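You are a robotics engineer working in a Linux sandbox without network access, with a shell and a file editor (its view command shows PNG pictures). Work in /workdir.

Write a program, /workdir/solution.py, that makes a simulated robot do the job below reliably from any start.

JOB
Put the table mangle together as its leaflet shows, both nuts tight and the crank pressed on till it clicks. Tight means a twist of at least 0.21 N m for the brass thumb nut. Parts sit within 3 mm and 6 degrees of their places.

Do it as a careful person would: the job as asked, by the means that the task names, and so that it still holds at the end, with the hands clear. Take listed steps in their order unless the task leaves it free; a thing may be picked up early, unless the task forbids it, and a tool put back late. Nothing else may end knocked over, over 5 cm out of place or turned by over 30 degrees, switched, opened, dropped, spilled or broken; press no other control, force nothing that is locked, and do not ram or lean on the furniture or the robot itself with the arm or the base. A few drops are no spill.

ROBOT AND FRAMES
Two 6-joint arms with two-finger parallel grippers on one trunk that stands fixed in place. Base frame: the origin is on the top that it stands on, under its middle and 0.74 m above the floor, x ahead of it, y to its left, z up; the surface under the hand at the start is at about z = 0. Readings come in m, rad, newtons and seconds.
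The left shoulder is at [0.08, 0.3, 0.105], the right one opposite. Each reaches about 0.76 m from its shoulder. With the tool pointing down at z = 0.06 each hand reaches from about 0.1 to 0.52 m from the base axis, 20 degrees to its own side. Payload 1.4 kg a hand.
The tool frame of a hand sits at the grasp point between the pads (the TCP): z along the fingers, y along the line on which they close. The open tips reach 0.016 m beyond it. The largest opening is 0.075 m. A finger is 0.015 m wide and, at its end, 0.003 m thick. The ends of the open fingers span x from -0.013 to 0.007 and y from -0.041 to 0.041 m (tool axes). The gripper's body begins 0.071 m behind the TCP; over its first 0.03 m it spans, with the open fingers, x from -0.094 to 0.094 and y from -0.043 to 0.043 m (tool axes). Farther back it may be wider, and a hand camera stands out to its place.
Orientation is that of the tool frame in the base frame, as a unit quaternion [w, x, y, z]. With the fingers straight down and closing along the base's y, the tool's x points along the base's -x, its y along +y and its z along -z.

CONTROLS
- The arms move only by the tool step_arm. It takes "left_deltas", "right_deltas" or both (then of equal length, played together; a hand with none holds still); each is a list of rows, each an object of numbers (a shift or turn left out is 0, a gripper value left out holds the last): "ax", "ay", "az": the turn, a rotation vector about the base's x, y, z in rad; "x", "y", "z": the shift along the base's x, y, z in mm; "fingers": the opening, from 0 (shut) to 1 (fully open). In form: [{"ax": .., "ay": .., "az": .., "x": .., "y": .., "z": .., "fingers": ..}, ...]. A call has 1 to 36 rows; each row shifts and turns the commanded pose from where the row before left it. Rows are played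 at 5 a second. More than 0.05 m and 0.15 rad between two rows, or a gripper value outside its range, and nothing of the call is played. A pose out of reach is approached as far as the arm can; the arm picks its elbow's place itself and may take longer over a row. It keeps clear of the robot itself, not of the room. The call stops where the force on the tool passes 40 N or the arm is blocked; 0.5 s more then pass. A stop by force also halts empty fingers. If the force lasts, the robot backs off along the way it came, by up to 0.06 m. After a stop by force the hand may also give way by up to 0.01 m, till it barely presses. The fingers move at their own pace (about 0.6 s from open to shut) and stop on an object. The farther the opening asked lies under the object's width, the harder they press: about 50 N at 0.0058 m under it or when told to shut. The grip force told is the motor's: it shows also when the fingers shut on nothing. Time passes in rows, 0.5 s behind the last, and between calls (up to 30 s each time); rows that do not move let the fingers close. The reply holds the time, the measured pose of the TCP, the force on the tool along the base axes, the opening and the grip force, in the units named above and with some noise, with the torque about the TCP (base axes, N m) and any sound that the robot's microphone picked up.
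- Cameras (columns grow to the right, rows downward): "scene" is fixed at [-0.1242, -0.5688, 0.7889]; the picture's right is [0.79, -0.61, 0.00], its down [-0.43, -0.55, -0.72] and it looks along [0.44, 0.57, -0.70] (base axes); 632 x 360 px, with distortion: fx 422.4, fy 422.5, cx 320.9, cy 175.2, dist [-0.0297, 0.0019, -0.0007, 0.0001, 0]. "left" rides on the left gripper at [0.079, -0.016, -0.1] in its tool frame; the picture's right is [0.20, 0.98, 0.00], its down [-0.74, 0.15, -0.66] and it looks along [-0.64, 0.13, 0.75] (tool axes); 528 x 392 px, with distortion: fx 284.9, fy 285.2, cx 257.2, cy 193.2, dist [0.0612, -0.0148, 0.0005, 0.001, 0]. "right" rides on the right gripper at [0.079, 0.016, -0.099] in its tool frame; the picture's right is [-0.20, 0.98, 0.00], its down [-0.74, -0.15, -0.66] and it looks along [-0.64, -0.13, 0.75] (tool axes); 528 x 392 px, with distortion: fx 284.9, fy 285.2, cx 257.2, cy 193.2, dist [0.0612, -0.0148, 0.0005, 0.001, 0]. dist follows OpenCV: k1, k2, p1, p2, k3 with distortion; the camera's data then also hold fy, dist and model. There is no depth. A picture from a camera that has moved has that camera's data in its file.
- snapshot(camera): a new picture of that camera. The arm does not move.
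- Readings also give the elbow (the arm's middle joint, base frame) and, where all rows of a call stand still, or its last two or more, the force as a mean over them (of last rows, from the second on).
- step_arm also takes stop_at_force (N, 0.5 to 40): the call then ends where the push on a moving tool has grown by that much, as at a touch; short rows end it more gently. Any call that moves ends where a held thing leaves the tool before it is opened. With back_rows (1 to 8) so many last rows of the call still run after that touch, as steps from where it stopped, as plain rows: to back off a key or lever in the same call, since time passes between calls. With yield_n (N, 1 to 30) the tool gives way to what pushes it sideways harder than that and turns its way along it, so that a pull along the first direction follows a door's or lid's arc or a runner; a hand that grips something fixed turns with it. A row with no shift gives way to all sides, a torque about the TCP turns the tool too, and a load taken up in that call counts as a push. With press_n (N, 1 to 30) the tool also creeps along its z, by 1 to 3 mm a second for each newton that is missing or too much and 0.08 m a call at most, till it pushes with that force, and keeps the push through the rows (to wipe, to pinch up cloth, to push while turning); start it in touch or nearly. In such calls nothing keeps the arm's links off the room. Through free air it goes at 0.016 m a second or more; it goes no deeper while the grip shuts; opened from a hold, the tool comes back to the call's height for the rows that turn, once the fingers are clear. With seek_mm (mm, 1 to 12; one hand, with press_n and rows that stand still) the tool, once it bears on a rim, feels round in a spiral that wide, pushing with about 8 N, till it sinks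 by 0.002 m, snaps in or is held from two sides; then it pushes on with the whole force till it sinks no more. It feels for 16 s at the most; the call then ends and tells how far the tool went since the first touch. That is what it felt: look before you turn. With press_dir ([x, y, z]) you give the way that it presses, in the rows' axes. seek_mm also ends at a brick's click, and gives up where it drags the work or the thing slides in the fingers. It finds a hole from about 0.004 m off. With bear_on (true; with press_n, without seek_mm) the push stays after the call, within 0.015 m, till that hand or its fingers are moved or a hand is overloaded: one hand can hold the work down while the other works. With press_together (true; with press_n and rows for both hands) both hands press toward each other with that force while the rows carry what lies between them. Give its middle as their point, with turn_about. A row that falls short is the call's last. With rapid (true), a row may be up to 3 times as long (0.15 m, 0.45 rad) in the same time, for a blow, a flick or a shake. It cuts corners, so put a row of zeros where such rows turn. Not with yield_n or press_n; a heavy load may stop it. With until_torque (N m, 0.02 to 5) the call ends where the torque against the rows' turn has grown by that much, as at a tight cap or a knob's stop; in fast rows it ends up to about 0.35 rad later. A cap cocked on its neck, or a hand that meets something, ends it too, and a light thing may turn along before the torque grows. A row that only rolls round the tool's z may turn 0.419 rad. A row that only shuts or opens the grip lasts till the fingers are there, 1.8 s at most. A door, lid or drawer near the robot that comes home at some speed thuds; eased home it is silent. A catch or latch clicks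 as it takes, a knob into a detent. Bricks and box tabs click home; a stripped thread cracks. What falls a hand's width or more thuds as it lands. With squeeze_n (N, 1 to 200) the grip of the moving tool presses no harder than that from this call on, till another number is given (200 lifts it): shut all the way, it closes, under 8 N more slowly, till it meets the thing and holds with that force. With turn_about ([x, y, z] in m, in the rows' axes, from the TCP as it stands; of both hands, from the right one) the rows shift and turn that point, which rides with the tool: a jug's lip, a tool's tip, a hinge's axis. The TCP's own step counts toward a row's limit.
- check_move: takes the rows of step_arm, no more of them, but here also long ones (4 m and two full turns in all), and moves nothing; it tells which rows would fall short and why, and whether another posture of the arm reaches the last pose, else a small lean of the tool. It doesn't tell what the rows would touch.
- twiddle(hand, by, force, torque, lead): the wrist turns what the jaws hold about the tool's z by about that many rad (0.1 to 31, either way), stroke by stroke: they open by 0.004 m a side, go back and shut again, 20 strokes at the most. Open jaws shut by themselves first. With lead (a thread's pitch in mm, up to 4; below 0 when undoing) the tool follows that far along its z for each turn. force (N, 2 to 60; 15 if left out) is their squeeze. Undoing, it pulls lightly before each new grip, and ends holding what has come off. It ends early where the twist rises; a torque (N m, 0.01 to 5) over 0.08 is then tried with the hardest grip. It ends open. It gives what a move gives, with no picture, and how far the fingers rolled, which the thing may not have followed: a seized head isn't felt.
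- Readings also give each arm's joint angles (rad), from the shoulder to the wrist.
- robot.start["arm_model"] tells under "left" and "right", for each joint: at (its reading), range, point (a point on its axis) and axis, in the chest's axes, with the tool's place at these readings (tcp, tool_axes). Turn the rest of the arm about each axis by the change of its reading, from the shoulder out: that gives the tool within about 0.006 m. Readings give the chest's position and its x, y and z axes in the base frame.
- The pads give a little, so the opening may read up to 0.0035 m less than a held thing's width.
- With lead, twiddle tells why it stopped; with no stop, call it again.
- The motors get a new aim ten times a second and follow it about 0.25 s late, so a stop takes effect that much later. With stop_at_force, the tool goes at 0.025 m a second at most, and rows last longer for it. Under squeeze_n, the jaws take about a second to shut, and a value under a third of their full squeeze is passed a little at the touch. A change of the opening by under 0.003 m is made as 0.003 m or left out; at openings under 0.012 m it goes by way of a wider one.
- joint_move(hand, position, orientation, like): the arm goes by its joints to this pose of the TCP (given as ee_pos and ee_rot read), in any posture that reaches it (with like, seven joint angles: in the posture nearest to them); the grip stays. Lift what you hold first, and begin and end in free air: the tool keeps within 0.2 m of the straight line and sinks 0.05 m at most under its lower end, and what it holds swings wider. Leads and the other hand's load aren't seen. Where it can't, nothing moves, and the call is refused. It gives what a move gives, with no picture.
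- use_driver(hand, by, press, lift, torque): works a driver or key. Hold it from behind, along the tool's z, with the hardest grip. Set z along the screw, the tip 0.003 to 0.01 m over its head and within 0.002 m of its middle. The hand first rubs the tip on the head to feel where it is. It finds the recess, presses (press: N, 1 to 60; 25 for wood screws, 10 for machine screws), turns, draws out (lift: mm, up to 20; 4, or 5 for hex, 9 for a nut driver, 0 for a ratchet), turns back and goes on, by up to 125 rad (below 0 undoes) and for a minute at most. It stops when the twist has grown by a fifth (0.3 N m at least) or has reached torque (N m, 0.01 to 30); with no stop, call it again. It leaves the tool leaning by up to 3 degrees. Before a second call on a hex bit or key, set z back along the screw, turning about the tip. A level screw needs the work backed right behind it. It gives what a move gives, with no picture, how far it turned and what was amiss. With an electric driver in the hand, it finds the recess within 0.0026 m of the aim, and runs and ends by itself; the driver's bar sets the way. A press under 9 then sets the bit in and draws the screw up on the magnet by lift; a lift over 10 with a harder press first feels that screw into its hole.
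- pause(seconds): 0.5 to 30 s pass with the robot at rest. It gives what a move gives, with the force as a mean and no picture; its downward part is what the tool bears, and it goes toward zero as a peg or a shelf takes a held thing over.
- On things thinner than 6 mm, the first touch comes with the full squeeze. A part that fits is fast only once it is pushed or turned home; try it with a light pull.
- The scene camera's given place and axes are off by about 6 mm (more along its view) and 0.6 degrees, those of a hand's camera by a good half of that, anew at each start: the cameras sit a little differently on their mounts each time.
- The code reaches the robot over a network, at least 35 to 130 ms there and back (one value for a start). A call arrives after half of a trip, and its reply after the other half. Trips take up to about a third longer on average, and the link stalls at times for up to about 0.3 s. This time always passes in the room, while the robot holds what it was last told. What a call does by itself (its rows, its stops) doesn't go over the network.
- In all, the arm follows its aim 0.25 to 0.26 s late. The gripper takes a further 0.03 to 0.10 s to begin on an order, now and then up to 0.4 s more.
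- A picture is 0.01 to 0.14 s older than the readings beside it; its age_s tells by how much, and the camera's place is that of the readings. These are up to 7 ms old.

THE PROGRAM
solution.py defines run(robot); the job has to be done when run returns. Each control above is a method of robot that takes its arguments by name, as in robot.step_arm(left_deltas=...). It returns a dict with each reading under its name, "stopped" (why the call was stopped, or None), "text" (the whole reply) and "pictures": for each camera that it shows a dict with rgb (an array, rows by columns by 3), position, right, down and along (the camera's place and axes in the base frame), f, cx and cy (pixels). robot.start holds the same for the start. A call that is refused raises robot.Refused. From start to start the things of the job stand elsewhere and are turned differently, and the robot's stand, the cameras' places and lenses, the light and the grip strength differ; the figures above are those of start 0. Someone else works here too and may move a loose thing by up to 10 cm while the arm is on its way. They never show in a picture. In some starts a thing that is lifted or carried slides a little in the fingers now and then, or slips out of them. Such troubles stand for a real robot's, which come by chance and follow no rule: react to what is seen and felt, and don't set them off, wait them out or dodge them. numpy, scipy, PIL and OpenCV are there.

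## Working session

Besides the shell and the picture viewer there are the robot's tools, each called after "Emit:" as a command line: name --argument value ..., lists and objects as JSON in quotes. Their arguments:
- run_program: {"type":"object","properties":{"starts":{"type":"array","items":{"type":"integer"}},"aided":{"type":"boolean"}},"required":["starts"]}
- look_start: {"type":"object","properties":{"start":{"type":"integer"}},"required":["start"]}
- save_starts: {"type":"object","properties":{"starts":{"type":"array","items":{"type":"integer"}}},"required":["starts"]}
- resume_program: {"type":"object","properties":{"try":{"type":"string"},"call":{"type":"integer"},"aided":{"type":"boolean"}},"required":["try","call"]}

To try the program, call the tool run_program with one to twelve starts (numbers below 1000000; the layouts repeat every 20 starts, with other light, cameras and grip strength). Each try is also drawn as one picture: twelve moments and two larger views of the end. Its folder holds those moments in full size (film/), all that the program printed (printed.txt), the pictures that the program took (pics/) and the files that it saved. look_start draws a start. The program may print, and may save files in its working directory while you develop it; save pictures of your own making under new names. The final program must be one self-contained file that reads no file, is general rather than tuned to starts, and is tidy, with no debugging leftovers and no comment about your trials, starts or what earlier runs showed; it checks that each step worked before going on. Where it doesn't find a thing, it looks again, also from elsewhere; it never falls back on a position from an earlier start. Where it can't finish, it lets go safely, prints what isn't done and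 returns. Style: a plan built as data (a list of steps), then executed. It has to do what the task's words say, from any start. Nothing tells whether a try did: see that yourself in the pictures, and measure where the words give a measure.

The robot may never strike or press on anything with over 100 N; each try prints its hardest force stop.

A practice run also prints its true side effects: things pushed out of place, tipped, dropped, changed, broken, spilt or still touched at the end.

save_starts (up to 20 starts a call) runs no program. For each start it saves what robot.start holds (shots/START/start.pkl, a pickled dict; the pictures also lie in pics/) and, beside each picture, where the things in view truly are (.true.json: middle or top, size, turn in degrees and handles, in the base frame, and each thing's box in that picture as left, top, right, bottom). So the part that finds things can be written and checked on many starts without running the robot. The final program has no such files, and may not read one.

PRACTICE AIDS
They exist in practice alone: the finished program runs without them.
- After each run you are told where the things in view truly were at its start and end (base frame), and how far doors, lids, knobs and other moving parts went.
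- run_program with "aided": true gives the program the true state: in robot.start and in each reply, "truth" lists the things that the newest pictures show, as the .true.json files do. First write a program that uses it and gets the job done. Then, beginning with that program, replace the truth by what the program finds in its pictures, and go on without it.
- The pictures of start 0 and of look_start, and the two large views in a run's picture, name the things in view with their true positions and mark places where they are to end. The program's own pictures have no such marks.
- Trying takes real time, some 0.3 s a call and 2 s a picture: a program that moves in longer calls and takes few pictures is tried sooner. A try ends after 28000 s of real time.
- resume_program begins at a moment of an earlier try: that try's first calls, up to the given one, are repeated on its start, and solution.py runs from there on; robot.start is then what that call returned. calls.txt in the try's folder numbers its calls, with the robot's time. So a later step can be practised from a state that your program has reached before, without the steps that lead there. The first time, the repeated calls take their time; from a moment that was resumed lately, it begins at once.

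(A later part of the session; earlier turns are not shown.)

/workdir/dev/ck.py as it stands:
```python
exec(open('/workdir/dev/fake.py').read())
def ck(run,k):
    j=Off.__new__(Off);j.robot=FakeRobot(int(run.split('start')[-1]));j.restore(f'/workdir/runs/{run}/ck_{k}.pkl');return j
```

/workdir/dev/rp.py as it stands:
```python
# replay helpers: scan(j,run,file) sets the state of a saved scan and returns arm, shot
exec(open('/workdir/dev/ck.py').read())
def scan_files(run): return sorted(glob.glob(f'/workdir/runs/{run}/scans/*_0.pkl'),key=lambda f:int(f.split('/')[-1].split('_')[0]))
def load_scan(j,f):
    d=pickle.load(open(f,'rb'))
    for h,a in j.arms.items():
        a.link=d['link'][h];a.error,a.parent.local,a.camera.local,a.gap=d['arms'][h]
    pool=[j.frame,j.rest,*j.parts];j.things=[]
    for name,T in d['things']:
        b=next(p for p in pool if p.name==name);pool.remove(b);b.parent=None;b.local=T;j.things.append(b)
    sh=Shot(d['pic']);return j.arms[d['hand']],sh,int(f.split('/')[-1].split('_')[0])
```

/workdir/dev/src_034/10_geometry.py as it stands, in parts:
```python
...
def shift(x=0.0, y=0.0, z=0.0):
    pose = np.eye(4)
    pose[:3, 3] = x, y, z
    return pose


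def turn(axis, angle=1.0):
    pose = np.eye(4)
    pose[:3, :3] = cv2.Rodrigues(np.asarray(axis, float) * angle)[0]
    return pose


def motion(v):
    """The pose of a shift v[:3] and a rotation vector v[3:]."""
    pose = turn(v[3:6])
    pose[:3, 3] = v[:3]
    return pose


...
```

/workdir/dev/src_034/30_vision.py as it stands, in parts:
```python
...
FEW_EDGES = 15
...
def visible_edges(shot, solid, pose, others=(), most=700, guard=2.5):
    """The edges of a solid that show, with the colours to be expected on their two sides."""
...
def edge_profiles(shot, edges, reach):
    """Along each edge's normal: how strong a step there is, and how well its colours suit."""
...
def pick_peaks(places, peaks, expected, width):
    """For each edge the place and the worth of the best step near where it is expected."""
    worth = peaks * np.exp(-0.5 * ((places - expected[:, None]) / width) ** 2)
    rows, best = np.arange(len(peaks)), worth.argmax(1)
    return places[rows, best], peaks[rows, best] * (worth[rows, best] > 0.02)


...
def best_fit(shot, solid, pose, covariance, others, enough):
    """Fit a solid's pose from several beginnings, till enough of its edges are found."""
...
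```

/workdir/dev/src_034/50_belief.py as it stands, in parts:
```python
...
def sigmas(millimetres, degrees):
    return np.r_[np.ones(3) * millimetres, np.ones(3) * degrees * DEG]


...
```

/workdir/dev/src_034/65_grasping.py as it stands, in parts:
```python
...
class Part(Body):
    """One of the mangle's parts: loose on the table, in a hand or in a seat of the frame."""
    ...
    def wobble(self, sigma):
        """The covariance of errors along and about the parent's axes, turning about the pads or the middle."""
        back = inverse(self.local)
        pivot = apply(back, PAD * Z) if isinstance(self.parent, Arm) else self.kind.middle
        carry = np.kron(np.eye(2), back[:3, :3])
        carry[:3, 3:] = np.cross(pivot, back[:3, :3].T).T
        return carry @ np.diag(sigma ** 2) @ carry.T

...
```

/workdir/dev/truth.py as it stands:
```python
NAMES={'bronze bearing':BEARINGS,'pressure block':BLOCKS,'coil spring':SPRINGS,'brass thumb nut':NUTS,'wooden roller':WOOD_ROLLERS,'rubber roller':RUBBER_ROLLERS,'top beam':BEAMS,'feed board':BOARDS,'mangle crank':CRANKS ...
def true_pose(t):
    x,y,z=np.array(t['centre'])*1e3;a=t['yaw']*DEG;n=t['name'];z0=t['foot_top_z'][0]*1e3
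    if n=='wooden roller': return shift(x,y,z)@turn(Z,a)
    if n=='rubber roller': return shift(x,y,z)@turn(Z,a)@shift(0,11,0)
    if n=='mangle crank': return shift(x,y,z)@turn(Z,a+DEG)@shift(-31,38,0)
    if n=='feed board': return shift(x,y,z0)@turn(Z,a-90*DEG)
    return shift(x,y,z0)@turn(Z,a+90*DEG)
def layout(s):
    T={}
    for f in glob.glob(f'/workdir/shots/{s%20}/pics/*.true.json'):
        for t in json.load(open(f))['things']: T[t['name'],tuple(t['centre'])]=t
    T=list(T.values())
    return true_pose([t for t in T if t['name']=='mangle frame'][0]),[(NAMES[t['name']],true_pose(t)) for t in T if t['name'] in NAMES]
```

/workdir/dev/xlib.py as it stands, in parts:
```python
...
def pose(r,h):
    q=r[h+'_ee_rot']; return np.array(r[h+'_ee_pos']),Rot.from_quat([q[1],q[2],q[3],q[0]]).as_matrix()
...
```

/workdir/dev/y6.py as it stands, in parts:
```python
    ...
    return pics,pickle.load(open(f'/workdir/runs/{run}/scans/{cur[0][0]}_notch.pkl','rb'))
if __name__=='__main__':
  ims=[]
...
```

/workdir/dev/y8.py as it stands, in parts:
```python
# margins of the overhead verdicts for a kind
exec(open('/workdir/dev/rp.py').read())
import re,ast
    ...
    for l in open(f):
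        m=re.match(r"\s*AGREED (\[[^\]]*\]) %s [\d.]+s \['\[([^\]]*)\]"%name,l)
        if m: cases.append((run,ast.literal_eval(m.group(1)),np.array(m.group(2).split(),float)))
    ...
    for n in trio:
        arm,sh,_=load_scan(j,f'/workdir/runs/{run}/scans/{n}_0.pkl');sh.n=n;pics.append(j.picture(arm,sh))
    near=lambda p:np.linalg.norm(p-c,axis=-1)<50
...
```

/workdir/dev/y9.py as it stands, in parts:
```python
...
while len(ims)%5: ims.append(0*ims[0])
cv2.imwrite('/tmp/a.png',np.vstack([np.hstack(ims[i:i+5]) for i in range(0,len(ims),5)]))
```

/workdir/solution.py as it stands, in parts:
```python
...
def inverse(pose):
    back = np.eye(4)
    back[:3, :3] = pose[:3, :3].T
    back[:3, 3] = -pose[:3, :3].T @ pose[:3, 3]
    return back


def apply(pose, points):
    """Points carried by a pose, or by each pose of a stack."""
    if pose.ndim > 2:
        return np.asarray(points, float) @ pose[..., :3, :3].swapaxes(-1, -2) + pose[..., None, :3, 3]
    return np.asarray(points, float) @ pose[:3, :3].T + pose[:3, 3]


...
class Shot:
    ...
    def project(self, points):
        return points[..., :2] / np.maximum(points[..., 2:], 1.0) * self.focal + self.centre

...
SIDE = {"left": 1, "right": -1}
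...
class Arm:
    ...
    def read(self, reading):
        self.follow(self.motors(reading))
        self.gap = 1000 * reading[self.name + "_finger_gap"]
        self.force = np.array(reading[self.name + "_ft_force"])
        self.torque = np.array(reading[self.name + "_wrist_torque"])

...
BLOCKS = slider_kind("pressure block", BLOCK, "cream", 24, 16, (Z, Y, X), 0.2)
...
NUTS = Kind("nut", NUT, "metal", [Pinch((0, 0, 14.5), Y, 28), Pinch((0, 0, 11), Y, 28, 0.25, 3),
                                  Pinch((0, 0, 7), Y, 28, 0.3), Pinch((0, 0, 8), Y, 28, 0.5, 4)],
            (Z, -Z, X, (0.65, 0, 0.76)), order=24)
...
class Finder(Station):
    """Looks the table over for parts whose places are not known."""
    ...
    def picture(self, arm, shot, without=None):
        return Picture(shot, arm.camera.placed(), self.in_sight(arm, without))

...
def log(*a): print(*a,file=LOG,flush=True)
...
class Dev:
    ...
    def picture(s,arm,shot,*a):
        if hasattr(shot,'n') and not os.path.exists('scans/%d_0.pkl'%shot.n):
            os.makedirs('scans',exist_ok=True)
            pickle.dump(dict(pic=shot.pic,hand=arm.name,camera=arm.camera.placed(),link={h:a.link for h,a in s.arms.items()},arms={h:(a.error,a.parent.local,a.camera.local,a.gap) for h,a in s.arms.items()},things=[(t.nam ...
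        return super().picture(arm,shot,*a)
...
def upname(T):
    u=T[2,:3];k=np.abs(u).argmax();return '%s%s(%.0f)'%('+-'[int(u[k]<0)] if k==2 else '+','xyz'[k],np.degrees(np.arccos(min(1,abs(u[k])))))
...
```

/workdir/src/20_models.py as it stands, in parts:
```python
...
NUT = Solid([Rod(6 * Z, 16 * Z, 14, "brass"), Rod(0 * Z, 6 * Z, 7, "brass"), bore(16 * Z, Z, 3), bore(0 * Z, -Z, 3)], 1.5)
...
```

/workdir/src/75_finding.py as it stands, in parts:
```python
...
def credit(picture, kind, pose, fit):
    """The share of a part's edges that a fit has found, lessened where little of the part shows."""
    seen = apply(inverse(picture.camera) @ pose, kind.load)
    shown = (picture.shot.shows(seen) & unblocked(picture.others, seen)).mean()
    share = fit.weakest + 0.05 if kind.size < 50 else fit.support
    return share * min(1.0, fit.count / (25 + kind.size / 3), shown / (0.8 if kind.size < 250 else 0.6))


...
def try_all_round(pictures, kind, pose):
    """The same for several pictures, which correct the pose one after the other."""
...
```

Emit:
run_program --starts '[600,602,604,606,608,611,613,615,617,619]'

```text
start 600: the program ran to its end; ended at 608 s after 230 calls; force stops 0; side effects: none; picture: runs/038_start600/film.png
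truly, at the start (base frame, m): mangle frame middle [0.441, 0.012, 0.091], turned -87.0 degrees; bronze bearing middle [0.236, -0.321, 0.016], turned -101.0 degrees; pressure block middle [0.295, -0.297, 0.023], turned -82.0 degrees; coil spring middle [0.349, -0.29, 0.017], turned -82.0 degrees; bronze bearing middle [0.223, -0.271, 0.016], turned 109.0 degrees; pressure block middle [0.305, -0.368, 0.023], turned -82.0 degrees; coil spring middle [0.358, -0.361, 0.017], turned -82.0 degrees; wooden roller middle [0.212, -0.027, 0.032], turned 7.0 degrees; rubber roller middle [0.289, -0.029, 0.032], turned 7.0 degrees; feed board middle [0.326, 0.315, 0.015], turned -2.0 degrees; feed board middle [0.323, 0.235, 0.015], turned -2.0 degrees; top beam middle [0.33, 0.407, 0.02], turned -2.0 degrees; brass thumb nut middle [0.4, -0.283, 0.012], turned -82.0 degrees; brass thumb nut middle [0.41, -0.354, 0.012], turned -82.0 degrees; mangle crank middle [0.473, -0.309, 0.015], turned 7.0 degrees; small parts tray middle [0.364, -0.324, 0.006], turned -82.0 degrees
truly, at the end (base frame, m): mangle frame middle [0.441, 0.012, 0.091], turned -87.0 degrees; bronze bearing middle [0.235, -0.321, 0.016], turned -100.0 degrees; pressure block middle [0.39, -0.204, 0.019], turned 4.0 degrees; bronze bearing middle [0.223, -0.271, 0.016], turned 109.0 degrees; pressure block middle [0.268, -0.319, 0.023], turned -93.0 degrees; coil spring middle [0.358, -0.361, 0.017], turned -82.0 degrees; wooden roller middle [0.212, -0.027, 0.032], turned 7.0 degrees; rubber roller middle [0.289, -0.029, 0.032], turned 7.0 degrees; feed board middle [0.326, 0.315, 0.015], turned -2.0 degrees; feed board middle [0.323, 0.235, 0.015], turned -2.0 degrees; top beam middle [0.33, 0.407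, 0.02], turned -2.0 degrees
DONE

start 602: the program ran to its end; ended at 654 s after 251 calls; force stops 0; side effects: none; picture: runs/038_start602/film.png
truly, at the start (base frame, m): mangle frame middle [0.434, 0.007, 0.091], turned -91.0 degrees; bronze bearing middle [0.238, -0.443, 0.012], turned 8.0 degrees; pressure block middle [0.319, -0.255, 0.023], turned -94.0 degrees; coil spring middle [0.373, -0.259, 0.017], turned -94.0 degrees; bronze bearing middle [0.256, -0.323, 0.016], turned -94.0 degrees; pressure block middle [0.314, -0.327, 0.023], turned -94.0 degrees; coil spring middle [0.368, -0.33, 0.017], turned -94.0 degrees; wooden roller middle [0.214, -0.017, 0.032], turned 6.0 degrees; rubber roller middle [0.291, -0.02, 0.032], turned 6.0 degrees; feed board middle [0.317, 0.31, 0.015], turned 5.0 degrees; feed board middle [0.325, 0.23, 0.015], turned 5.0 degrees; top beam middle [0.309, 0.401, 0.02], turned 5.0 degrees; brass thumb nut middle [0.425, -0.262, 0.012], turned -94.0 degrees; brass thumb nut middle [0.42, -0.334, 0.012], turned -94.0 degrees; mangle crank middle [0.49, -0.302, 0.015], turned -5.0 degrees; small parts tray middle [0.381, -0.295, 0.006], turned -94.0 degrees
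truly, at the end (base frame, m): mangle frame middle [0.434, 0.007, 0.091], turned -91.0 degrees; bronze bearing middle [0.238, -0.443, 0.012], turned 8.0 degrees; bronze bearing middle [0.256, -0.323, 0.016], turned -94.0 degrees; wooden roller middle [0.214, -0.017, 0.032], turned 6.0 degrees; rubber roller middle [0.291, -0.02, 0.032], turned 6.0 degrees; feed board middle [0.317, 0.31, 0.015], turned 5.0 degrees; feed board middle [0.325, 0.23, 0.015], turned 5.0 degrees; top beam middle [0.309, 0.401, 0.02], turned 5.0 degrees; brass thumb nut middle [0.488, -0.244, 0.012], turned -89.0 degrees; brass thumb nut middle [0.368, -0.167, 0.008], turned -30.0 degrees
DONE

start 604: the program ran to its end; ended at 635 s after 257 calls; force stops 0; side effects: none; picture: runs/038_start604/film.png
truly, at the start (base frame, m): mangle frame middle [0.39, -0.033, 0.091], turned -93.0 degrees; bronze bearing middle [0.202, -0.37, 0.016], turned -142.0 degrees; pressure block middle [0.271, -0.358, 0.023], turned -89.0 degrees; coil spring middle [0.325, -0.357, 0.017], turned -89.0 degrees; bronze bearing middle [0.065, -0.453, 0.012], turned 176.0 degrees; pressure block middle [0.273, -0.43, 0.023], turned -89.0 degrees; coil spring middle [0.327, -0.429, 0.017], turned -89.0 degrees; wooden roller middle [0.164, -0.115, 0.032], turned 6.0 degrees; rubber roller middle [0.241, -0.118, 0.032], turned 6.0 degrees; feed board middle [0.277, 0.301, 0.015], turned -1.0 degrees; feed board middle [0.276, 0.221, 0.015], turned -1.0 degrees; top beam middle [0.278, 0.393, 0.02], turned -1.0 degrees; brass thumb nut middle [0.377, -0.356, 0.012], turned -89.0 degrees; brass thumb nut middle [0.379, -0.428, 0.012], turned -89.0 degrees; mangle crank middle [0.446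, -0.39, 0.015], turned 0.0 degrees; long parts tray middle [0.277, 0.311, 0.006], turned -91.0 degrees
truly, at the end (base frame, m): mangle frame middle [0.39, -0.033, 0.091], turned -93.0 degrees; bronze bearing middle [0.201, -0.37, 0.016], turned -142.0 degrees; coil spring middle [0.325, -0.356, 0.017], turned -88.0 degrees; bronze bearing middle [0.065, -0.453, 0.012], turned 176.0 degrees; pressure block middle [0.325, -0.405, 0.023], turned -85.0 degrees; coil spring middle [0.327, -0.427, 0.017], turned -88.0 degrees; wooden roller middle [0.164, -0.115, 0.032], turned 6.0 degrees; rubber roller middle [0.241, -0.118, 0.032], turned 6.0 degrees; feed board middle [0.277, 0.301, 0.015], turned -1.0 degrees; feed board middle [0.276, 0.221, 0.015], turned -1.0 degrees; top beam middle [0.278, 0.393, 0.02], turned -1.0 degrees; brass thumb nut middle [0.506, -0.247, 0.014], turned -58.0 degrees; brass thumb nut middle [0.416, -0.393, 0.012], turned 10.0 degrees; mangle crank middle [0.447, -0.389, 0.015], turned 2.0 degrees
DONE

start 606: the program ran to its end; ended at 679 s after 266 calls; force stops 0; side effects: none; picture: runs/038_start606/film.png
truly, at the start (base frame, m): mangle frame middle [0.454, 0.116, 0.091], turned -96.0 degrees; bronze bearing middle [0.154, -0.276, 0.012], turned 77.0 degrees; pressure block middle [0.306, -0.204, 0.023], turned -90.0 degrees; coil spring middle [0.36, -0.204, 0.017], turned -90.0 degrees; bronze bearing middle [0.251, -0.297, 0.016], turned -119.0 degrees; pressure block middle [0.306, -0.276, 0.023], turned -90.0 degrees; coil spring middle [0.36, -0.276, 0.017], turned -90.0 degrees; wooden roller middle [0.212, 0.117, 0.032], turned 0.0 degrees; rubber roller middle [0.288, 0.106,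 0.032], turned 0.0 degrees; feed board middle [0.357, 0.434, 0.015], turned -1.0 degrees; feed board middle [0.356, 0.354, 0.015], turned -1.0 degrees; top beam middle [0.358, 0.526, 0.02], turned -1.0 degrees; brass thumb nut middle [0.412, -0.204, 0.012], turned -90.0 degrees; brass thumb nut middle [0.412, -0.276, 0.012], turned -90.0 degrees; mangle crank middle [0.48, -0.24, 0.015], turned -1.0 degrees; small parts tray middle [0.37, -0.24, 0.006], turned -90.0 degrees
truly, at the end (base frame, m): mangle frame middle [0.454, 0.116, 0.091], turned -96.0 degrees; pressure block middle [0.301, -0.197, 0.023], turned -67.0 degrees; coil spring middle [0.36, -0.204, 0.017], turned -90.0 degrees; pressure block middle [0.344, -0.227, 0.023], turned -84.0 degrees; coil spring middle [0.36, -0.276, 0.017], turned -90.0 degrees; wooden roller middle [0.212, 0.117, 0.032], turned 0.0 degrees; rubber roller middle [0.288, 0.106, 0.032], turned 0.0 degrees; feed board middle [0.357, 0.434, 0.015], turned -1.0 degrees; feed board middle [0.356, 0.354, 0.015], turned -1.0 degrees; top beam middle [0.358, 0.526, 0.02], turned -1.0 degrees; brass thumb nut middle [0.405, -0.191, 0.012], turned -73.0 degrees; mangle crank middle [0.48, -0.24, 0.015], turned -1.0 degrees
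DONE

start 608: the program ran to its end; ended at 800 s after 289 calls; force stops 0; side effects: mangle nut1 on the floor; mangle nut1 was dropped, not set down; mangle nut0 was dropped, not set down; picture: runs/038_start608/film.png
truly, at the start (base frame, m): mangle frame middle [0.391, 0.123, 0.091], turned -87.0 degrees; bronze bearing middle [0.204, -0.167, 0.016], turned -72.0 degrees; pressure block middle [0.252, -0.203, 0.023], turned -92.0 degrees; coil spring middle [0.306, -0.205, 0.017], turned -92.0 degrees; bronze bearing middle [0.204, -0.293, 0.016], turned 142.0 degrees; pressure block middle [0.249, -0.275, 0.023], turned -92.0 degrees; coil spring middle [0.303, -0.277, 0.017], turned -92.0 degrees; wooden roller middle [0.178, 0.058, 0.032], turned 1.0 degrees; rubber roller middle [0.254, 0.049, 0.032], turned 1.0 degrees; feed board middle [0.291, 0.449, 0.015], turned -4.0 degrees; feed board middle [0.285, 0.369, 0.015], turned -4.0 degrees; top beam middle [0.297, 0.54, 0.02], turned -4.0 degrees; brass thumb nut middle [0.358, -0.207, 0.012], turned -92.0 degrees; brass thumb nut middle [0.355, -0.279, 0.012], turned -92.0 degrees; mangle crank middle [0.424, -0.245, 0.015], turned -3.0 degrees; small parts tray middle [0.315, -0.241, 0.006], turned -92.0 degrees
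truly, at the end (base frame, m): mangle frame middle [0.391, 0.123, 0.091], turned -87.0 degrees; pressure block middle [0.321, -0.129, 0.019], turned -89.0 degrees; coil spring middle [0.306, -0.205, 0.017], turned -92.0 degrees; pressure block middle [0.228, -0.204, 0.023], turned -75.0 degrees; coil spring middle [0.303, -0.277, 0.017], turned -92.0 degrees; wooden roller middle [0.178, 0.058, 0.032], turned 1.0 degrees; rubber roller middle [0.254, 0.049, 0.032], turned 1.0 degrees; feed board middle [0.291, 0.449, 0.015], turned -4.0 degrees; feed board middle [0.285, 0.369, 0.015], turned -4.0 degrees; top beam middle [0.297, 0.54, 0.02], turned -4.0 degrees; brass thumb nut middle [0.433, -0.204, 0.012], turned -79.0 degrees; mangle crank middle [0.426, -0.248, 0.015], turned -3.0 degrees
DONE

start 611: the program ran to its end; ended at 679 s after 271 calls; force stops 0; side effects: none; picture: runs/038_start611/film.png
truly, at the start (base frame, m): mangle frame middle [0.445, 0.11, 0.091], turned -87.0 degrees; bronze bearing middle [0.246, -0.16, 0.016], turned 85.0 degrees; pressure block middle [0.306, -0.19, 0.023], turned -93.0 degrees; coil spring middle [0.36, -0.192, 0.017], turned -93.0 degrees; bronze bearing middle [0.156, -0.339, 0.012], turned -38.0 degrees; pressure block middle [0.303, -0.262, 0.023], turned -93.0 degrees; coil spring middle [0.357, -0.264, 0.017], turned -93.0 degrees; wooden roller middle [0.219, 0.052, 0.032], turned 1.0 degrees; rubber roller middle [0.295, 0.042, 0.032], turned 1.0 degrees; feed board middle [0.315, 0.424, 0.015], turned 11.0 degrees; feed board middle [0.329, 0.345, 0.015], turned 11.0 degrees; top beam middle [0.298, 0.514, 0.02], turned 11.0 degrees; brass thumb nut middle [0.412, -0.194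, 0.012], turned -93.0 degrees; brass thumb nut middle [0.409, -0.266, 0.012], turned -93.0 degrees; mangle crank middle [0.479, -0.233, 0.015], turned -4.0 degrees; small parts tray middle [0.369, -0.229, 0.006], turned -93.0 degrees
truly, at the end (base frame, m): mangle frame middle [0.445, 0.11, 0.091], turned -87.0 degrees; bronze bearing middle [0.246, -0.16, 0.016], turned 85.0 degrees; pressure block middle [0.346, -0.057, 0.008], turned -133.0 degrees; coil spring middle [0.36, -0.192, 0.017], turned -93.0 degrees; pressure block middle [0.298, -0.255, 0.023], turned -88.0 degrees; coil spring middle [0.357, -0.264, 0.017], turned -93.0 degrees; wooden roller middle [0.219, 0.052, 0.032], turned 1.0 degrees; rubber roller middle [0.295, 0.042, 0.032], turned 1.0 degrees; feed board middle [0.315, 0.424, 0.015], turned 11.0 degrees; feed board middle [0.329, 0.345, 0.015], turned 11.0 degrees; top beam middle [0.298, 0.514, 0.02], turned 11.0 degrees; brass thumb nut middle [0.411, -0.048, 0.011], turned -105.0 degrees; brass thumb nut middle [0.461, -0.231, 0.013], turned -100.0 degrees; mangle crank middle [0.477, -0.232, 0.016], turned -8.0 degrees
DONE

start 613: the program ran to its end; ended at 1048 s after 339 calls; force stops 0; side effects: none; picture: runs/038_start613/film.png
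truly, at the start (base frame, m): mangle frame middle [0.45, -0.048, 0.091], turned -97.0 degrees; bronze bearing middle [0.235, -0.357, 0.016], turned 83.0 degrees; pressure block middle [0.285, -0.336, 0.023], turned -90.0 degrees; coil spring middle [0.339, -0.336, 0.017], turned -90.0 degrees; bronze bearing middle [0.12, -0.473, 0.012], turned -102.0 degrees; pressure block middle [0.285, -0.408, 0.023], turned -90.0 degrees; coil spring middle [0.339, -0.408, 0.017], turned -90.0 degrees; wooden roller middle [0.219, -0.086, 0.032], turned 5.0 degrees; rubber roller middle [0.296, -0.09, 0.032], turned 5.0 degrees; feed board middle [0.327, 0.297, 0.015], turned -6.0 degrees; feed board middle [0.319, 0.218, 0.015], turned -6.0 degrees; top beam middle [0.336, 0.389, 0.02], turned -6.0 degrees; brass thumb nut middle [0.391, -0.336, 0.012], turned -90.0 degrees; brass thumb nut middle [0.391, -0.408, 0.012], turned -90.0 degrees; mangle crank middle [0.459, -0.372, 0.015], turned -1.0 degrees; long parts tray middle [0.328, 0.307, 0.006], turned -96.0 degrees
truly, at the end (base frame, m): 
DONE

start 615: the program ran to its end; ended at 685 s after 257 calls; force stops 0; side effects: none; picture: runs/038_start615/film.png
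truly, at the start (base frame, m): mangle frame middle [0.45, 0.12, 0.091], turned -97.0 degrees; bronze bearing middle [0.148, -0.294, 0.012], turned -33.0 degrees; pressure block middle [0.331, -0.193, 0.023], turned -78.0 degrees; coil spring middle [0.384, -0.182, 0.017], turned -78.0 degrees; bronze bearing middle [0.207, -0.362, 0.012], turned -97.0 degrees; pressure block middle [0.347, -0.264, 0.023], turned -78.0 degrees; coil spring middle [0.399, -0.252, 0.017], turned -78.0 degrees; wooden roller middle [0.211, 0.09, 0.032], turned -3.0 degrees; rubber roller middle [0.286, 0.074, 0.032], turned -3.0 degrees; feed board middle [0.352, 0.428, 0.015], turned -1.0 degrees; feed board middle [0.35, 0.348, 0.015], turned -1.0 degrees; top beam middle [0.353, 0.52, 0.02], turned -1.0 degrees; brass thumb nut middle [0.435, -0.171, 0.012], turned -78.0 degrees; brass thumb nut middle [0.45, -0.241, 0.012], turned -78.0 degrees; mangle crank middle [0.509, -0.191, 0.015], turned 11.0 degrees; small parts tray middle [0.402, -0.215, 0.006], turned -78.0 degrees
truly, at the end (base frame, m): mangle frame middle [0.45, 0.12, 0.091], turned -97.0 degrees; bronze bearing middle [0.148, -0.294, 0.012], turned -33.0 degrees; pressure block middle [0.307, -0.177, 0.023], turned -60.0 degrees; coil spring middle [0.384, -0.181, 0.017], turned -77.0 degrees; bronze bearing middle [0.207, -0.362, 0.012], turned -97.0 degrees; pressure block middle [0.361, -0.187, 0.012], turned 59.0 degrees; coil spring middle [0.4, -0.252, 0.017], turned -77.0 degrees; wooden roller middle [0.211, 0.09, 0.032], turned -3.0 degrees; feed board middle [0.352, 0.428, 0.015], turned -1.0 degrees; feed board middle [0.35, 0.348, 0.015], turned -1.0 degrees; top beam middle [0.353, 0.52, 0.02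], turned -1.0 degrees; brass thumb nut middle [0.486, -0.1, 0.015], turned -113.0 degrees; brass thumb nut middle [0.456, -0.187, 0.012], turned -4.0 degrees; mangle crank middle [0.51, -0.187, 0.015], turned 7.0 degrees
DONE

start 617: the program ran to its end; ended at 695 s after 278 calls; force stops 0; side effects: none; picture: runs/038_start617/film.png
truly, at the start (base frame, m): mangle frame middle [0.453, -0.023, 0.091], turned -95.0 degrees; bronze bearing middle [0.129, -0.425, 0.012], turned -10.0 degrees; pressure block middle [0.308, -0.285, 0.023], turned -97.0 degrees; coil spring middle [0.361, -0.291, 0.017], turned -97.0 degrees; bronze bearing middle [0.26, -0.297, 0.016], turned -173.0 degrees; pressure block middle [0.299, -0.356, 0.023], turned -97.0 degrees; coil spring middle [0.353, -0.363, 0.017], turned -97.0 degrees; wooden roller middle [0.215, 0.019, 0.032], turned -1.0 degrees; rubber roller middle [0.291, 0.006, 0.032], turned -1.0 degrees; feed board middle [0.364, 0.329, 0.015], turned -1.0 degrees; feed board middle [0.363, 0.249, 0.015], turned -1.0 degrees; top beam middle [0.366, 0.421, 0.02], turned -1.0 degrees; brass thumb nut middle [0.413, -0.297, 0.012], turned -97.0 degrees; brass thumb nut middle [0.405, -0.369, 0.012], turned -97.0 degrees; mangle crank middle [0.477, -0.341, 0.015], turned -8.0 degrees; small parts tray middle [0.367, -0.328, 0.006], turned -97.0 degrees
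truly, at the end (base frame, m): 
DONE

start 619: the program ran to its end; ended at 838 s after 309 calls; force stops 0; side effects: mangle nut0 on the floor; picture: runs/038_start619/film.png
truly, at the start (base frame, m): mangle frame middle [0.452, 0.024, 0.091], turned -96.0 degrees; bronze bearing middle [0.154, -0.452, 0.012], turned -11.0 degrees; pressure block middle [0.303, -0.279, 0.023], turned -97.0 degrees; coil spring middle [0.356, -0.286, 0.017], turned -97.0 degrees; bronze bearing middle [0.254, -0.461, 0.012], turned 5.0 degrees; pressure block middle [0.294, -0.351, 0.023], turned -97.0 degrees; coil spring middle [0.347, -0.358, 0.017], turned -97.0 degrees; wooden roller middle [0.227, 0.01, 0.032], turned 2.0 degrees; rubber roller middle [0.304, 0.001, 0.032], turned 2.0 degrees; feed board middle [0.359, 0.335, 0.015], turned 4.0 degrees; feed board middle [0.331, 0.264, 0.015], turned 7.0 degrees; top beam middle [0.352, 0.426, 0.02], turned 4.0 degrees; brass thumb nut middle [0.408, -0.293, 0.012], turned -97.0 degrees; brass thumb nut middle [0.399, -0.364, 0.012], turned -97.0 degrees; mangle crank middle [0.471, -0.337, 0.015], turned -8.0 degrees; long parts tray middle [0.359, 0.345, 0.006], turned -86.0 degrees
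truly, at the end (base frame, m): mangle frame middle [0.452, 0.024, 0.091], turned -96.0 degrees; bronze bearing middle [0.154, -0.452, 0.012], turned -11.0 degrees; pressure block middle [0.36, -0.224, 0.019], turned -98.0 degrees; coil spring middle [0.356, -0.287, 0.017], turned -97.0 degrees; bronze bearing middle [0.254, -0.461, 0.012], turned 5.0 degrees; pressure block middle [0.249, -0.246, 0.023], turned -90.0 degrees; coil spring middle [0.35, -0.353, 0.017], turned -103.0 degrees; wooden roller middle [0.227, 0.01, 0.032], turned 2.0 degrees; rubber roller middle [0.304, 0.001, 0.032], turned 2.0 degrees; feed board middle [0.359, 0.335, 0.015], turned 4.0 degrees; feed board middle [0.331, 0.264, 0.015], turned 7.0 degrees; top beam middle [0.352, 0.426, 0.02], turned 4.0 degrees; brass thumb nut middle [0.343, -0.38, 0.012], turned -165.0 degrees; mangle crank middle [0.471, -0.337, 0.015], turned -8.0 degrees
DONE
```

```bash
cd /workdir && cp dev/final_034.py solution.py && cat > dev/z1.py <<'E'
# side views of the tossed parts
exec(open('/workdir/dev/rp.py').read())
import re,ast
Off.noted=lambda *a:None;Off.picture=Finder.picture;Off.tried=lambda *a:None;Off.matched=lambda *a:None
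def cases(name,prefix='038'):
    out=[]
    for f in sorted(glob.glob(f'/workdir/runs/{prefix}*/log.txt')):
        run=f.split('/')[-2];trio=None
        for l in open(f):
            m=re.match(r"\s*AGREED (\[[^\]]*\]) ",l)
            if m: trio=ast.literal_eval(m.group(1))
            m=re.match(r"\s*SIDE (\[[^\]]*\]) %s"%name,l)
            if m: out.append((run,trio,ast.literal_eval(m.group(1))))
    return out
def load(run,ns):
    j=ck(run,4);pics=[]
    for n in ns:
        arm,sh,_=load_scan(j,f'/workdir/runs/{run}/scans/{n}_0.pkl');sh.n=n;pics.append(j.picture(arm,sh))
    return j,pics
def crop(p,pt,size=88,mm=60):
    seen=apply(inverse(p.camera),pt);u=p.shot.project(seen);w=max(int(mm*285/seen[2]),10)
    upv=p.shot.project(seen+p.camera[2,:3])-u;M=cv2.getRotationMatrix2D(tuple(map(float,u)),np.degrees(math.atan2(upv[0],-upv[1])),size/w);M[:,2]+=size/2-u
    im=cv2.warpAffine(np.clip(p.shot.rgb,0,255).astype(np.uint8),M,(size,size),flags=cv2.INTER_CUBIC)[:,:,::-1];return (255*(im/255)**.75).astype(np.uint8)
if __name__=='__main__':
    name=sys.argv[1];K={'nut':NUTS,'pressure block':BLOCKS}[name];ims=[]
    for k,(run,trio,side) in enumerate(cases(name)):
        j,pics=load(run,trio[:1]+side);pose=pickle.load(open(f'/workdir/runs/{run}/scans/{side[0]}_side.pkl','rb'))
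        im=np.hstack([crop(p,apply(pose,K.middle)) for p in pics]).copy()
        cv2.putText(im,'%d %s %s'%(k,run[-3:],'%.0f'%np.degrees(np.arccos(pose[2,2])) if K is NUTS else upname(pose)),(2,12),0,.45,(0,255,255));ims.append(cv2.copyMakeBorder(im,0,4,0,8,0))
    while len(ims)%5: ims.append(0*ims[0])
    cv2.imwrite('/tmp/a.png',np.vstack([np.hstack(ims[i:i+5]) for i in range(0,len(ims),5)]));print(len(ims))
E
python3 dev/z1.py nut; grep -h "TROUBLE" runs/038*/log.txt | sed 's/#[0-9]*//' | sort | uniq -c | sort -rn
```

```text
     54 TROUBLE  toss injected 
      3 TROUBLE  toss the fingers do not get round the nut 
      2 TROUBLE  toss the nut is not where it was 
      1 TROUBLE  toss the nut is not to be found Traceback (most recent call last):
  File "/workdir/dev/z1.py", line 27, in <module>
    j,pics=load(run,trio[:1]+side);pose=pickle.load(open(f'/workdir/runs/{run}/scans/{side[0]}_side.pkl','rb'))
           ~~~~^^^^^^^^^^^^^^^^^^^
  File "/workdir/dev/z1.py", line 16, in load
    j=ck(run,4);pics=[]
  File "<string>", line 3, in ck
  File "<string>", line 63, in restore
TypeError: __setstate__() argument 1 must be sequence of length 4, not 5
```

View /tmp/a.png

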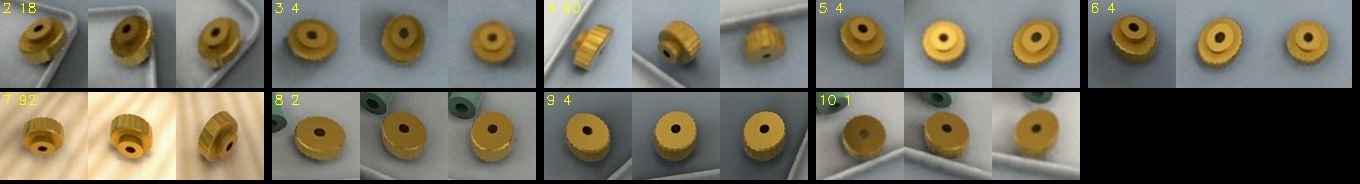

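```bash
cd /workdir && sed -i "s/j=ck(run,4);pics=\[\]/j=ck('037_start601',4);pics=[]/" dev/z1.py && python3 dev/z1.py nut
```

```text
40
```

View /tmp/a.png

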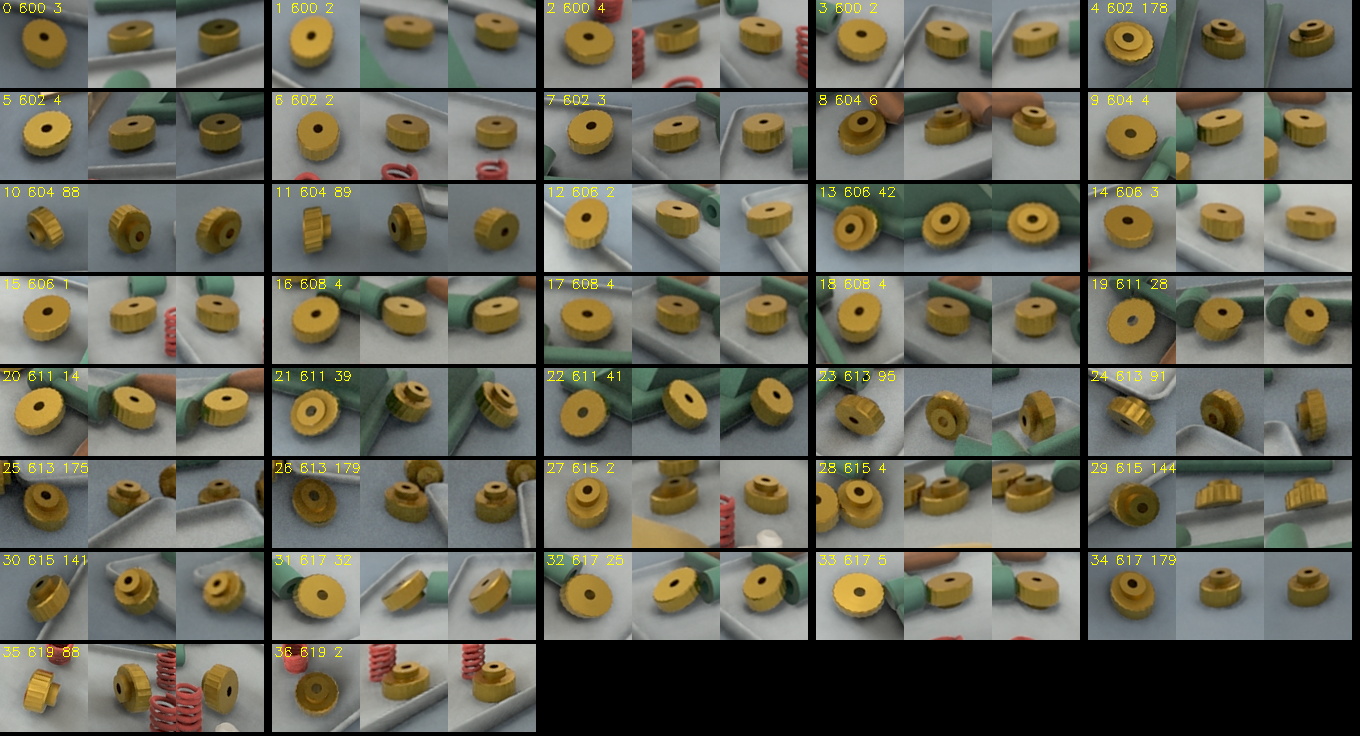

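```bash
cd /workdir && cat > dev/z2.py <<'E'
__name__='x';exec(open('/workdir/dev/z1.py').read())
WRONG={8,13,21,27,28,36}
def flip(T): return T@shift(z=11)@turn(X,math.pi)@shift(z=-11)
def feature(p,T):
    e=visible_edges(p.shot,NUT,inverse(p.camera)@T,p.others)
    if len(e.points)<FEW_EDGES: return 0,0
    t,w=pick_peaks(*edge_profiles(p.shot,e,5),np.zeros(len(e.points)),0.9);h=w*(np.abs(t)<1.1)
    m=np.hypot(e.points[:,0],e.points[:,1])<8;b=e.points[:,2]<5.9
    return h[m].sum()/(m.sum()+3),h[b].sum()/(b.sum()+3)
def fitted(p,T,mm,deg):
    fit=best_fit(p.shot,NUT,inverse(p.camera)@T,Part(NUTS).wobble(sigmas(mm,deg)),p.others,.7);B=T@motion(fit.values)
    return (credit(p,NUTS,B,fit),*feature(p,B),fit.support*fit.count),B
out={}
for k,(run,trio,side) in list(enumerate(cases('nut')))[int(sys.argv[1])::2]:
    j,pics=load(run,trio+side);pose=pickle.load(open(f'/workdir/runs/{run}/scans/{side[0]}_side.pkl','rb'))
    H=[pose,flip(pose)][::-1 if k in WRONG else 1]
    over=[try_all_round(pics[:3],NUTS,T)[0] for T in H];S=[]
    for p in pics:
        r=[fitted(p,T,6,3) for T in H];b=int(np.argmax([x[0][0]+x[0][1] for x in r]));move=r[b][1]@inverse(H[b])
        S.append([fitted(p,move@T,1.5,2)[0] for T in H])
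    S=np.array(S);out[k]=(np.degrees(np.arccos(H[0][2,2])),over,S)
pickle.dump(out,open(f'/tmp/z2_{sys.argv[1]}.pkl','wb'))
E
(python3 dev/z2.py 0 & python3 dev/z2.py 1; wait); cat > dev/z3.py <<'E'
import pickle,numpy as np
np.set_printoptions(precision=2,suppress=True,linewidth=170,sign='+',floatmode='fixed')
o={**pickle.load(open('/tmp/z2_0.pkl','rb')),**pickle.load(open('/tmp/z2_1.pkl','rb'))}
for k,(a,over,S) in sorted(o.items(),key=lambda t:t[1][0]):
    d=S[:,0]-S[:,1];d[:,3]/=S[:,:,3].max(1)+1
    print('%2d %3.0f over %.2f %+.2f |top'%(k,a,over[0],over[0]-over[1]),d[:3].mean(0),'|side',d[3:].mean(0),'true',S[3:,0,:3].mean(0))
E
python3 dev/z3.py
```

```text
15   1 over 0.93 +0.34 |top [+0.34 +0.72 -0.05 +0.09] |side [+0.35 +0.74 +0.61 +0.27] true [+0.87 +0.85 +0.76]
 1   2 over 0.79 +0.30 |top [+0.29 +0.57 -0.03 +0.09] |side [+0.24 +0.57 +0.36 +0.16] true [+0.81 +0.72 +0.55]
 3   2 over 0.77 +0.30 |top [+0.27 +0.60 -0.03 +0.09] |side [+0.36 +0.73 +0.61 +0.30] true [+0.85 +0.76 +0.66]
 6   2 over 0.89 +0.31 |top [+0.33 +0.69 -0.06 +0.08] |side [+0.36 +0.68 +0.52 +0.26] true [+0.89 +0.77 +0.63]
12   2 over 0.86 +0.35 |top [+0.33 +0.65 -0.04 +0.10] |side [+0.37 +0.75 +0.62 +0.32] true [+0.85 +0.80 +0.67]
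 0   3 over 0.74 +0.30 |top [+0.30 +0.75 -0.07 +0.10] |side [+0.22 +0.29 +0.14 +0.18] true [+0.69 +0.36 +0.23]
14   3 over 0.84 +0.32 |top [+0.30 +0.64 -0.06 +0.08] |side [+0.38 +0.77 +0.64 +0.28] true [+0.91 +0.82 +0.71]
 7   3 over 0.77 +0.29 |top [+0.32 +0.75 -0.07 +0.12] |side [+0.41 +0.78 +0.64 +0.32] true [+0.85 +0.83 +0.70]
 5   4 over 0.69 +0.27 |top [+0.29 +0.75 -0.09 +0.10] |side [+0.36 +0.63 +0.41 +0.26] true [+0.88 +0.72 +0.52]
 9   4 over 0.82 +0.30 |top [+0.30 +0.77 -0.06 +0.11] |side [+0.29 +0.72 +0.58 +0.25] true [+0.83 +0.82 +0.70]
17   4 over 0.84 +0.32 |top [+0.31 +0.75 -0.09 +0.08] |side [+0.31 +0.76 +0.61 +0.31] true [+0.75 +0.80 +0.66]
18   4 over 0.67 +0.28 |top [+0.27 +0.75 -0.08 +0.12] |side [+0.29 +0.76 +0.66 +0.31] true [+0.72 +0.80 +0.72]
 2   4 over 0.73 +0.28 |top [+0.29 +0.75 -0.07 +0.11] |side [+0.32 +0.61 +0.47 +0.32] true [+0.70 +0.65 +0.53]
16   4 over 0.70 +0.27 |top [+0.27 +0.74 -0.10 +0.09] |side [+0.19 +0.66 +0.51 +0.28] true [+0.55 +0.80 +0.69]
33   5 over 0.71 +0.28 |top [+0.28 +0.79 -0.04 +0.13] |side [+0.37 +0.78 +0.65 +0.34] true [+0.83 +0.82 +0.70]
20  14 over 0.57 +0.23 |top [+0.24 +0.69 -0.14 +0.10] |side [+0.28 +0.70 +0.49 +0.22] true [+0.68 +0.81 +0.63]
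32  25 over 0.82 +0.33 |top [+0.32 +0.55 -0.09 +0.05] |side [+0.31 +0.69 +0.13 +0.16] true [+0.76 +0.82 +0.29]
19  28 over 0.71 +0.26 |top [+0.28 +0.65 +0.02 +0.10] |side [+0.21 +0.68 -0.18 +0.11] true [+0.56 +0.82 +0.00]
31  32 over 0.76 +0.27 |top [+0.28 +0.61 -0.12 +0.07] |side [+0.26 +0.50 +0.54 +0.25] true [+0.70 +0.60 +0.57]
22  41 over 0.77 +0.27 |top [+0.28 +0.68 -0.17 +0.06] |side [+0.25 +0.72 +0.47 +0.15] true [+0.70 +0.85 +0.63]
10  88 over 0.65 +0.14 |top [+0.15 +0.41 +0.43 +0.35] |side [-0.08 +0.29 +0.42 +0.22] true [+0.69 +0.37 +0.42]
35  88 over 0.67 +0.16 |top [+0.13 +0.45 +0.33 +0.34] |side [+0.25 +0.51 +0.43 +0.29] true [+0.72 +0.66 +0.62]
11  89 over 0.64 +0.23 |top [+0.25 +0.50 +0.61 +0.36] |side [+0.20 +0.39 +0.26 +0.20] true [+0.77 +0.62 +0.57]
24  91 over 0.71 +0.28 |top [+0.26 +0.64 +0.58 +0.41] |side [+0.03 +0.26 +0.34 +0.27] true [+0.56 +0.34 +0.36]
23  95 over 0.69 +0.24 |top [+0.23 +0.55 +0.51 +0.23] |side [+0.05 +0.28 +0.31 +0.26] true [+0.67 +0.41 +0.41]
13 138 over 0.64 +0.05 |top [-0.02 +0.47 +0.53 +0.33] |side [+0.05 +0.31 +0.45 +0.38] true [+0.56 +0.51 +0.45]
30 141 over 0.54 +0.07 |top [+0.08 +0.28 +0.40 +0.31] |side [-0.05 +0.48 +0.57 +0.30] true [+0.74 +0.58 +0.57]
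21 141 over 0.60 -0.07 |top [-0.09 +0.16 +0.43 +0.27] |side [+0.12 +0.54 +0.60 +0.36] true [+0.74 +0.73 +0.74]
29 144 over 0.72 -0.04 |top [-0.04 +0.30 +0.42 +0.27] |side [+0.21 +0.45 +0.68 +0.27] true [+0.66 +0.46 +0.69]
 8 174 over 0.60 -0.03 |top [-0.08 +0.25 +0.30 +0.22] |side [+0.19 +0.25 +0.22 +0.38] true [+0.64 +0.52 +0.52]
25 175 over 0.66 +0.01 |top [-0.02 +0.37 +0.43 +0.29] |side [+0.28 +0.61 +0.68 +0.50] true [+0.58 +0.70 +0.72]
28 176 over 0.69 -0.02 |top [-0.03 +0.44 +0.50 +0.38] |side [+0.00 +0.05 +0.03 +0.22] true [+0.66 +0.52 +0.64]
27 178 over 0.71 -0.05 |top [-0.04 +0.44 +0.43 +0.28] |side [+0.17 +0.36 +0.36 +0.28] true [+0.72 +0.55 +0.61]
 4 178 over 0.60 -0.02 |top [-0.05 +0.35 +0.40 +0.27] |side [+0.22 +0.54 +0.54 +0.36] true [+0.82 +0.73 +0.73]
36 178 over 0.62 +0.01 |top [-0.01 +0.38 +0.38 +0.29] |side [+0.10 +0.41 +0.42 +0.37] true [+0.65 +0.59 +0.62]
26 179 over 0.51 -0.03 |top [+0.01 +0.31 +0.38 +0.28] |side [+0.13 +0.49 +0.51 +0.34] true [+0.74 +0.71 +0.70]
34 179 over 0.65 -0.08 |top [-0.07 +0.34 +0.35 +0.25] |side [+0.29 +0.63 +0.69 +0.39] true [+0.84 +0.70 +0.75]
```

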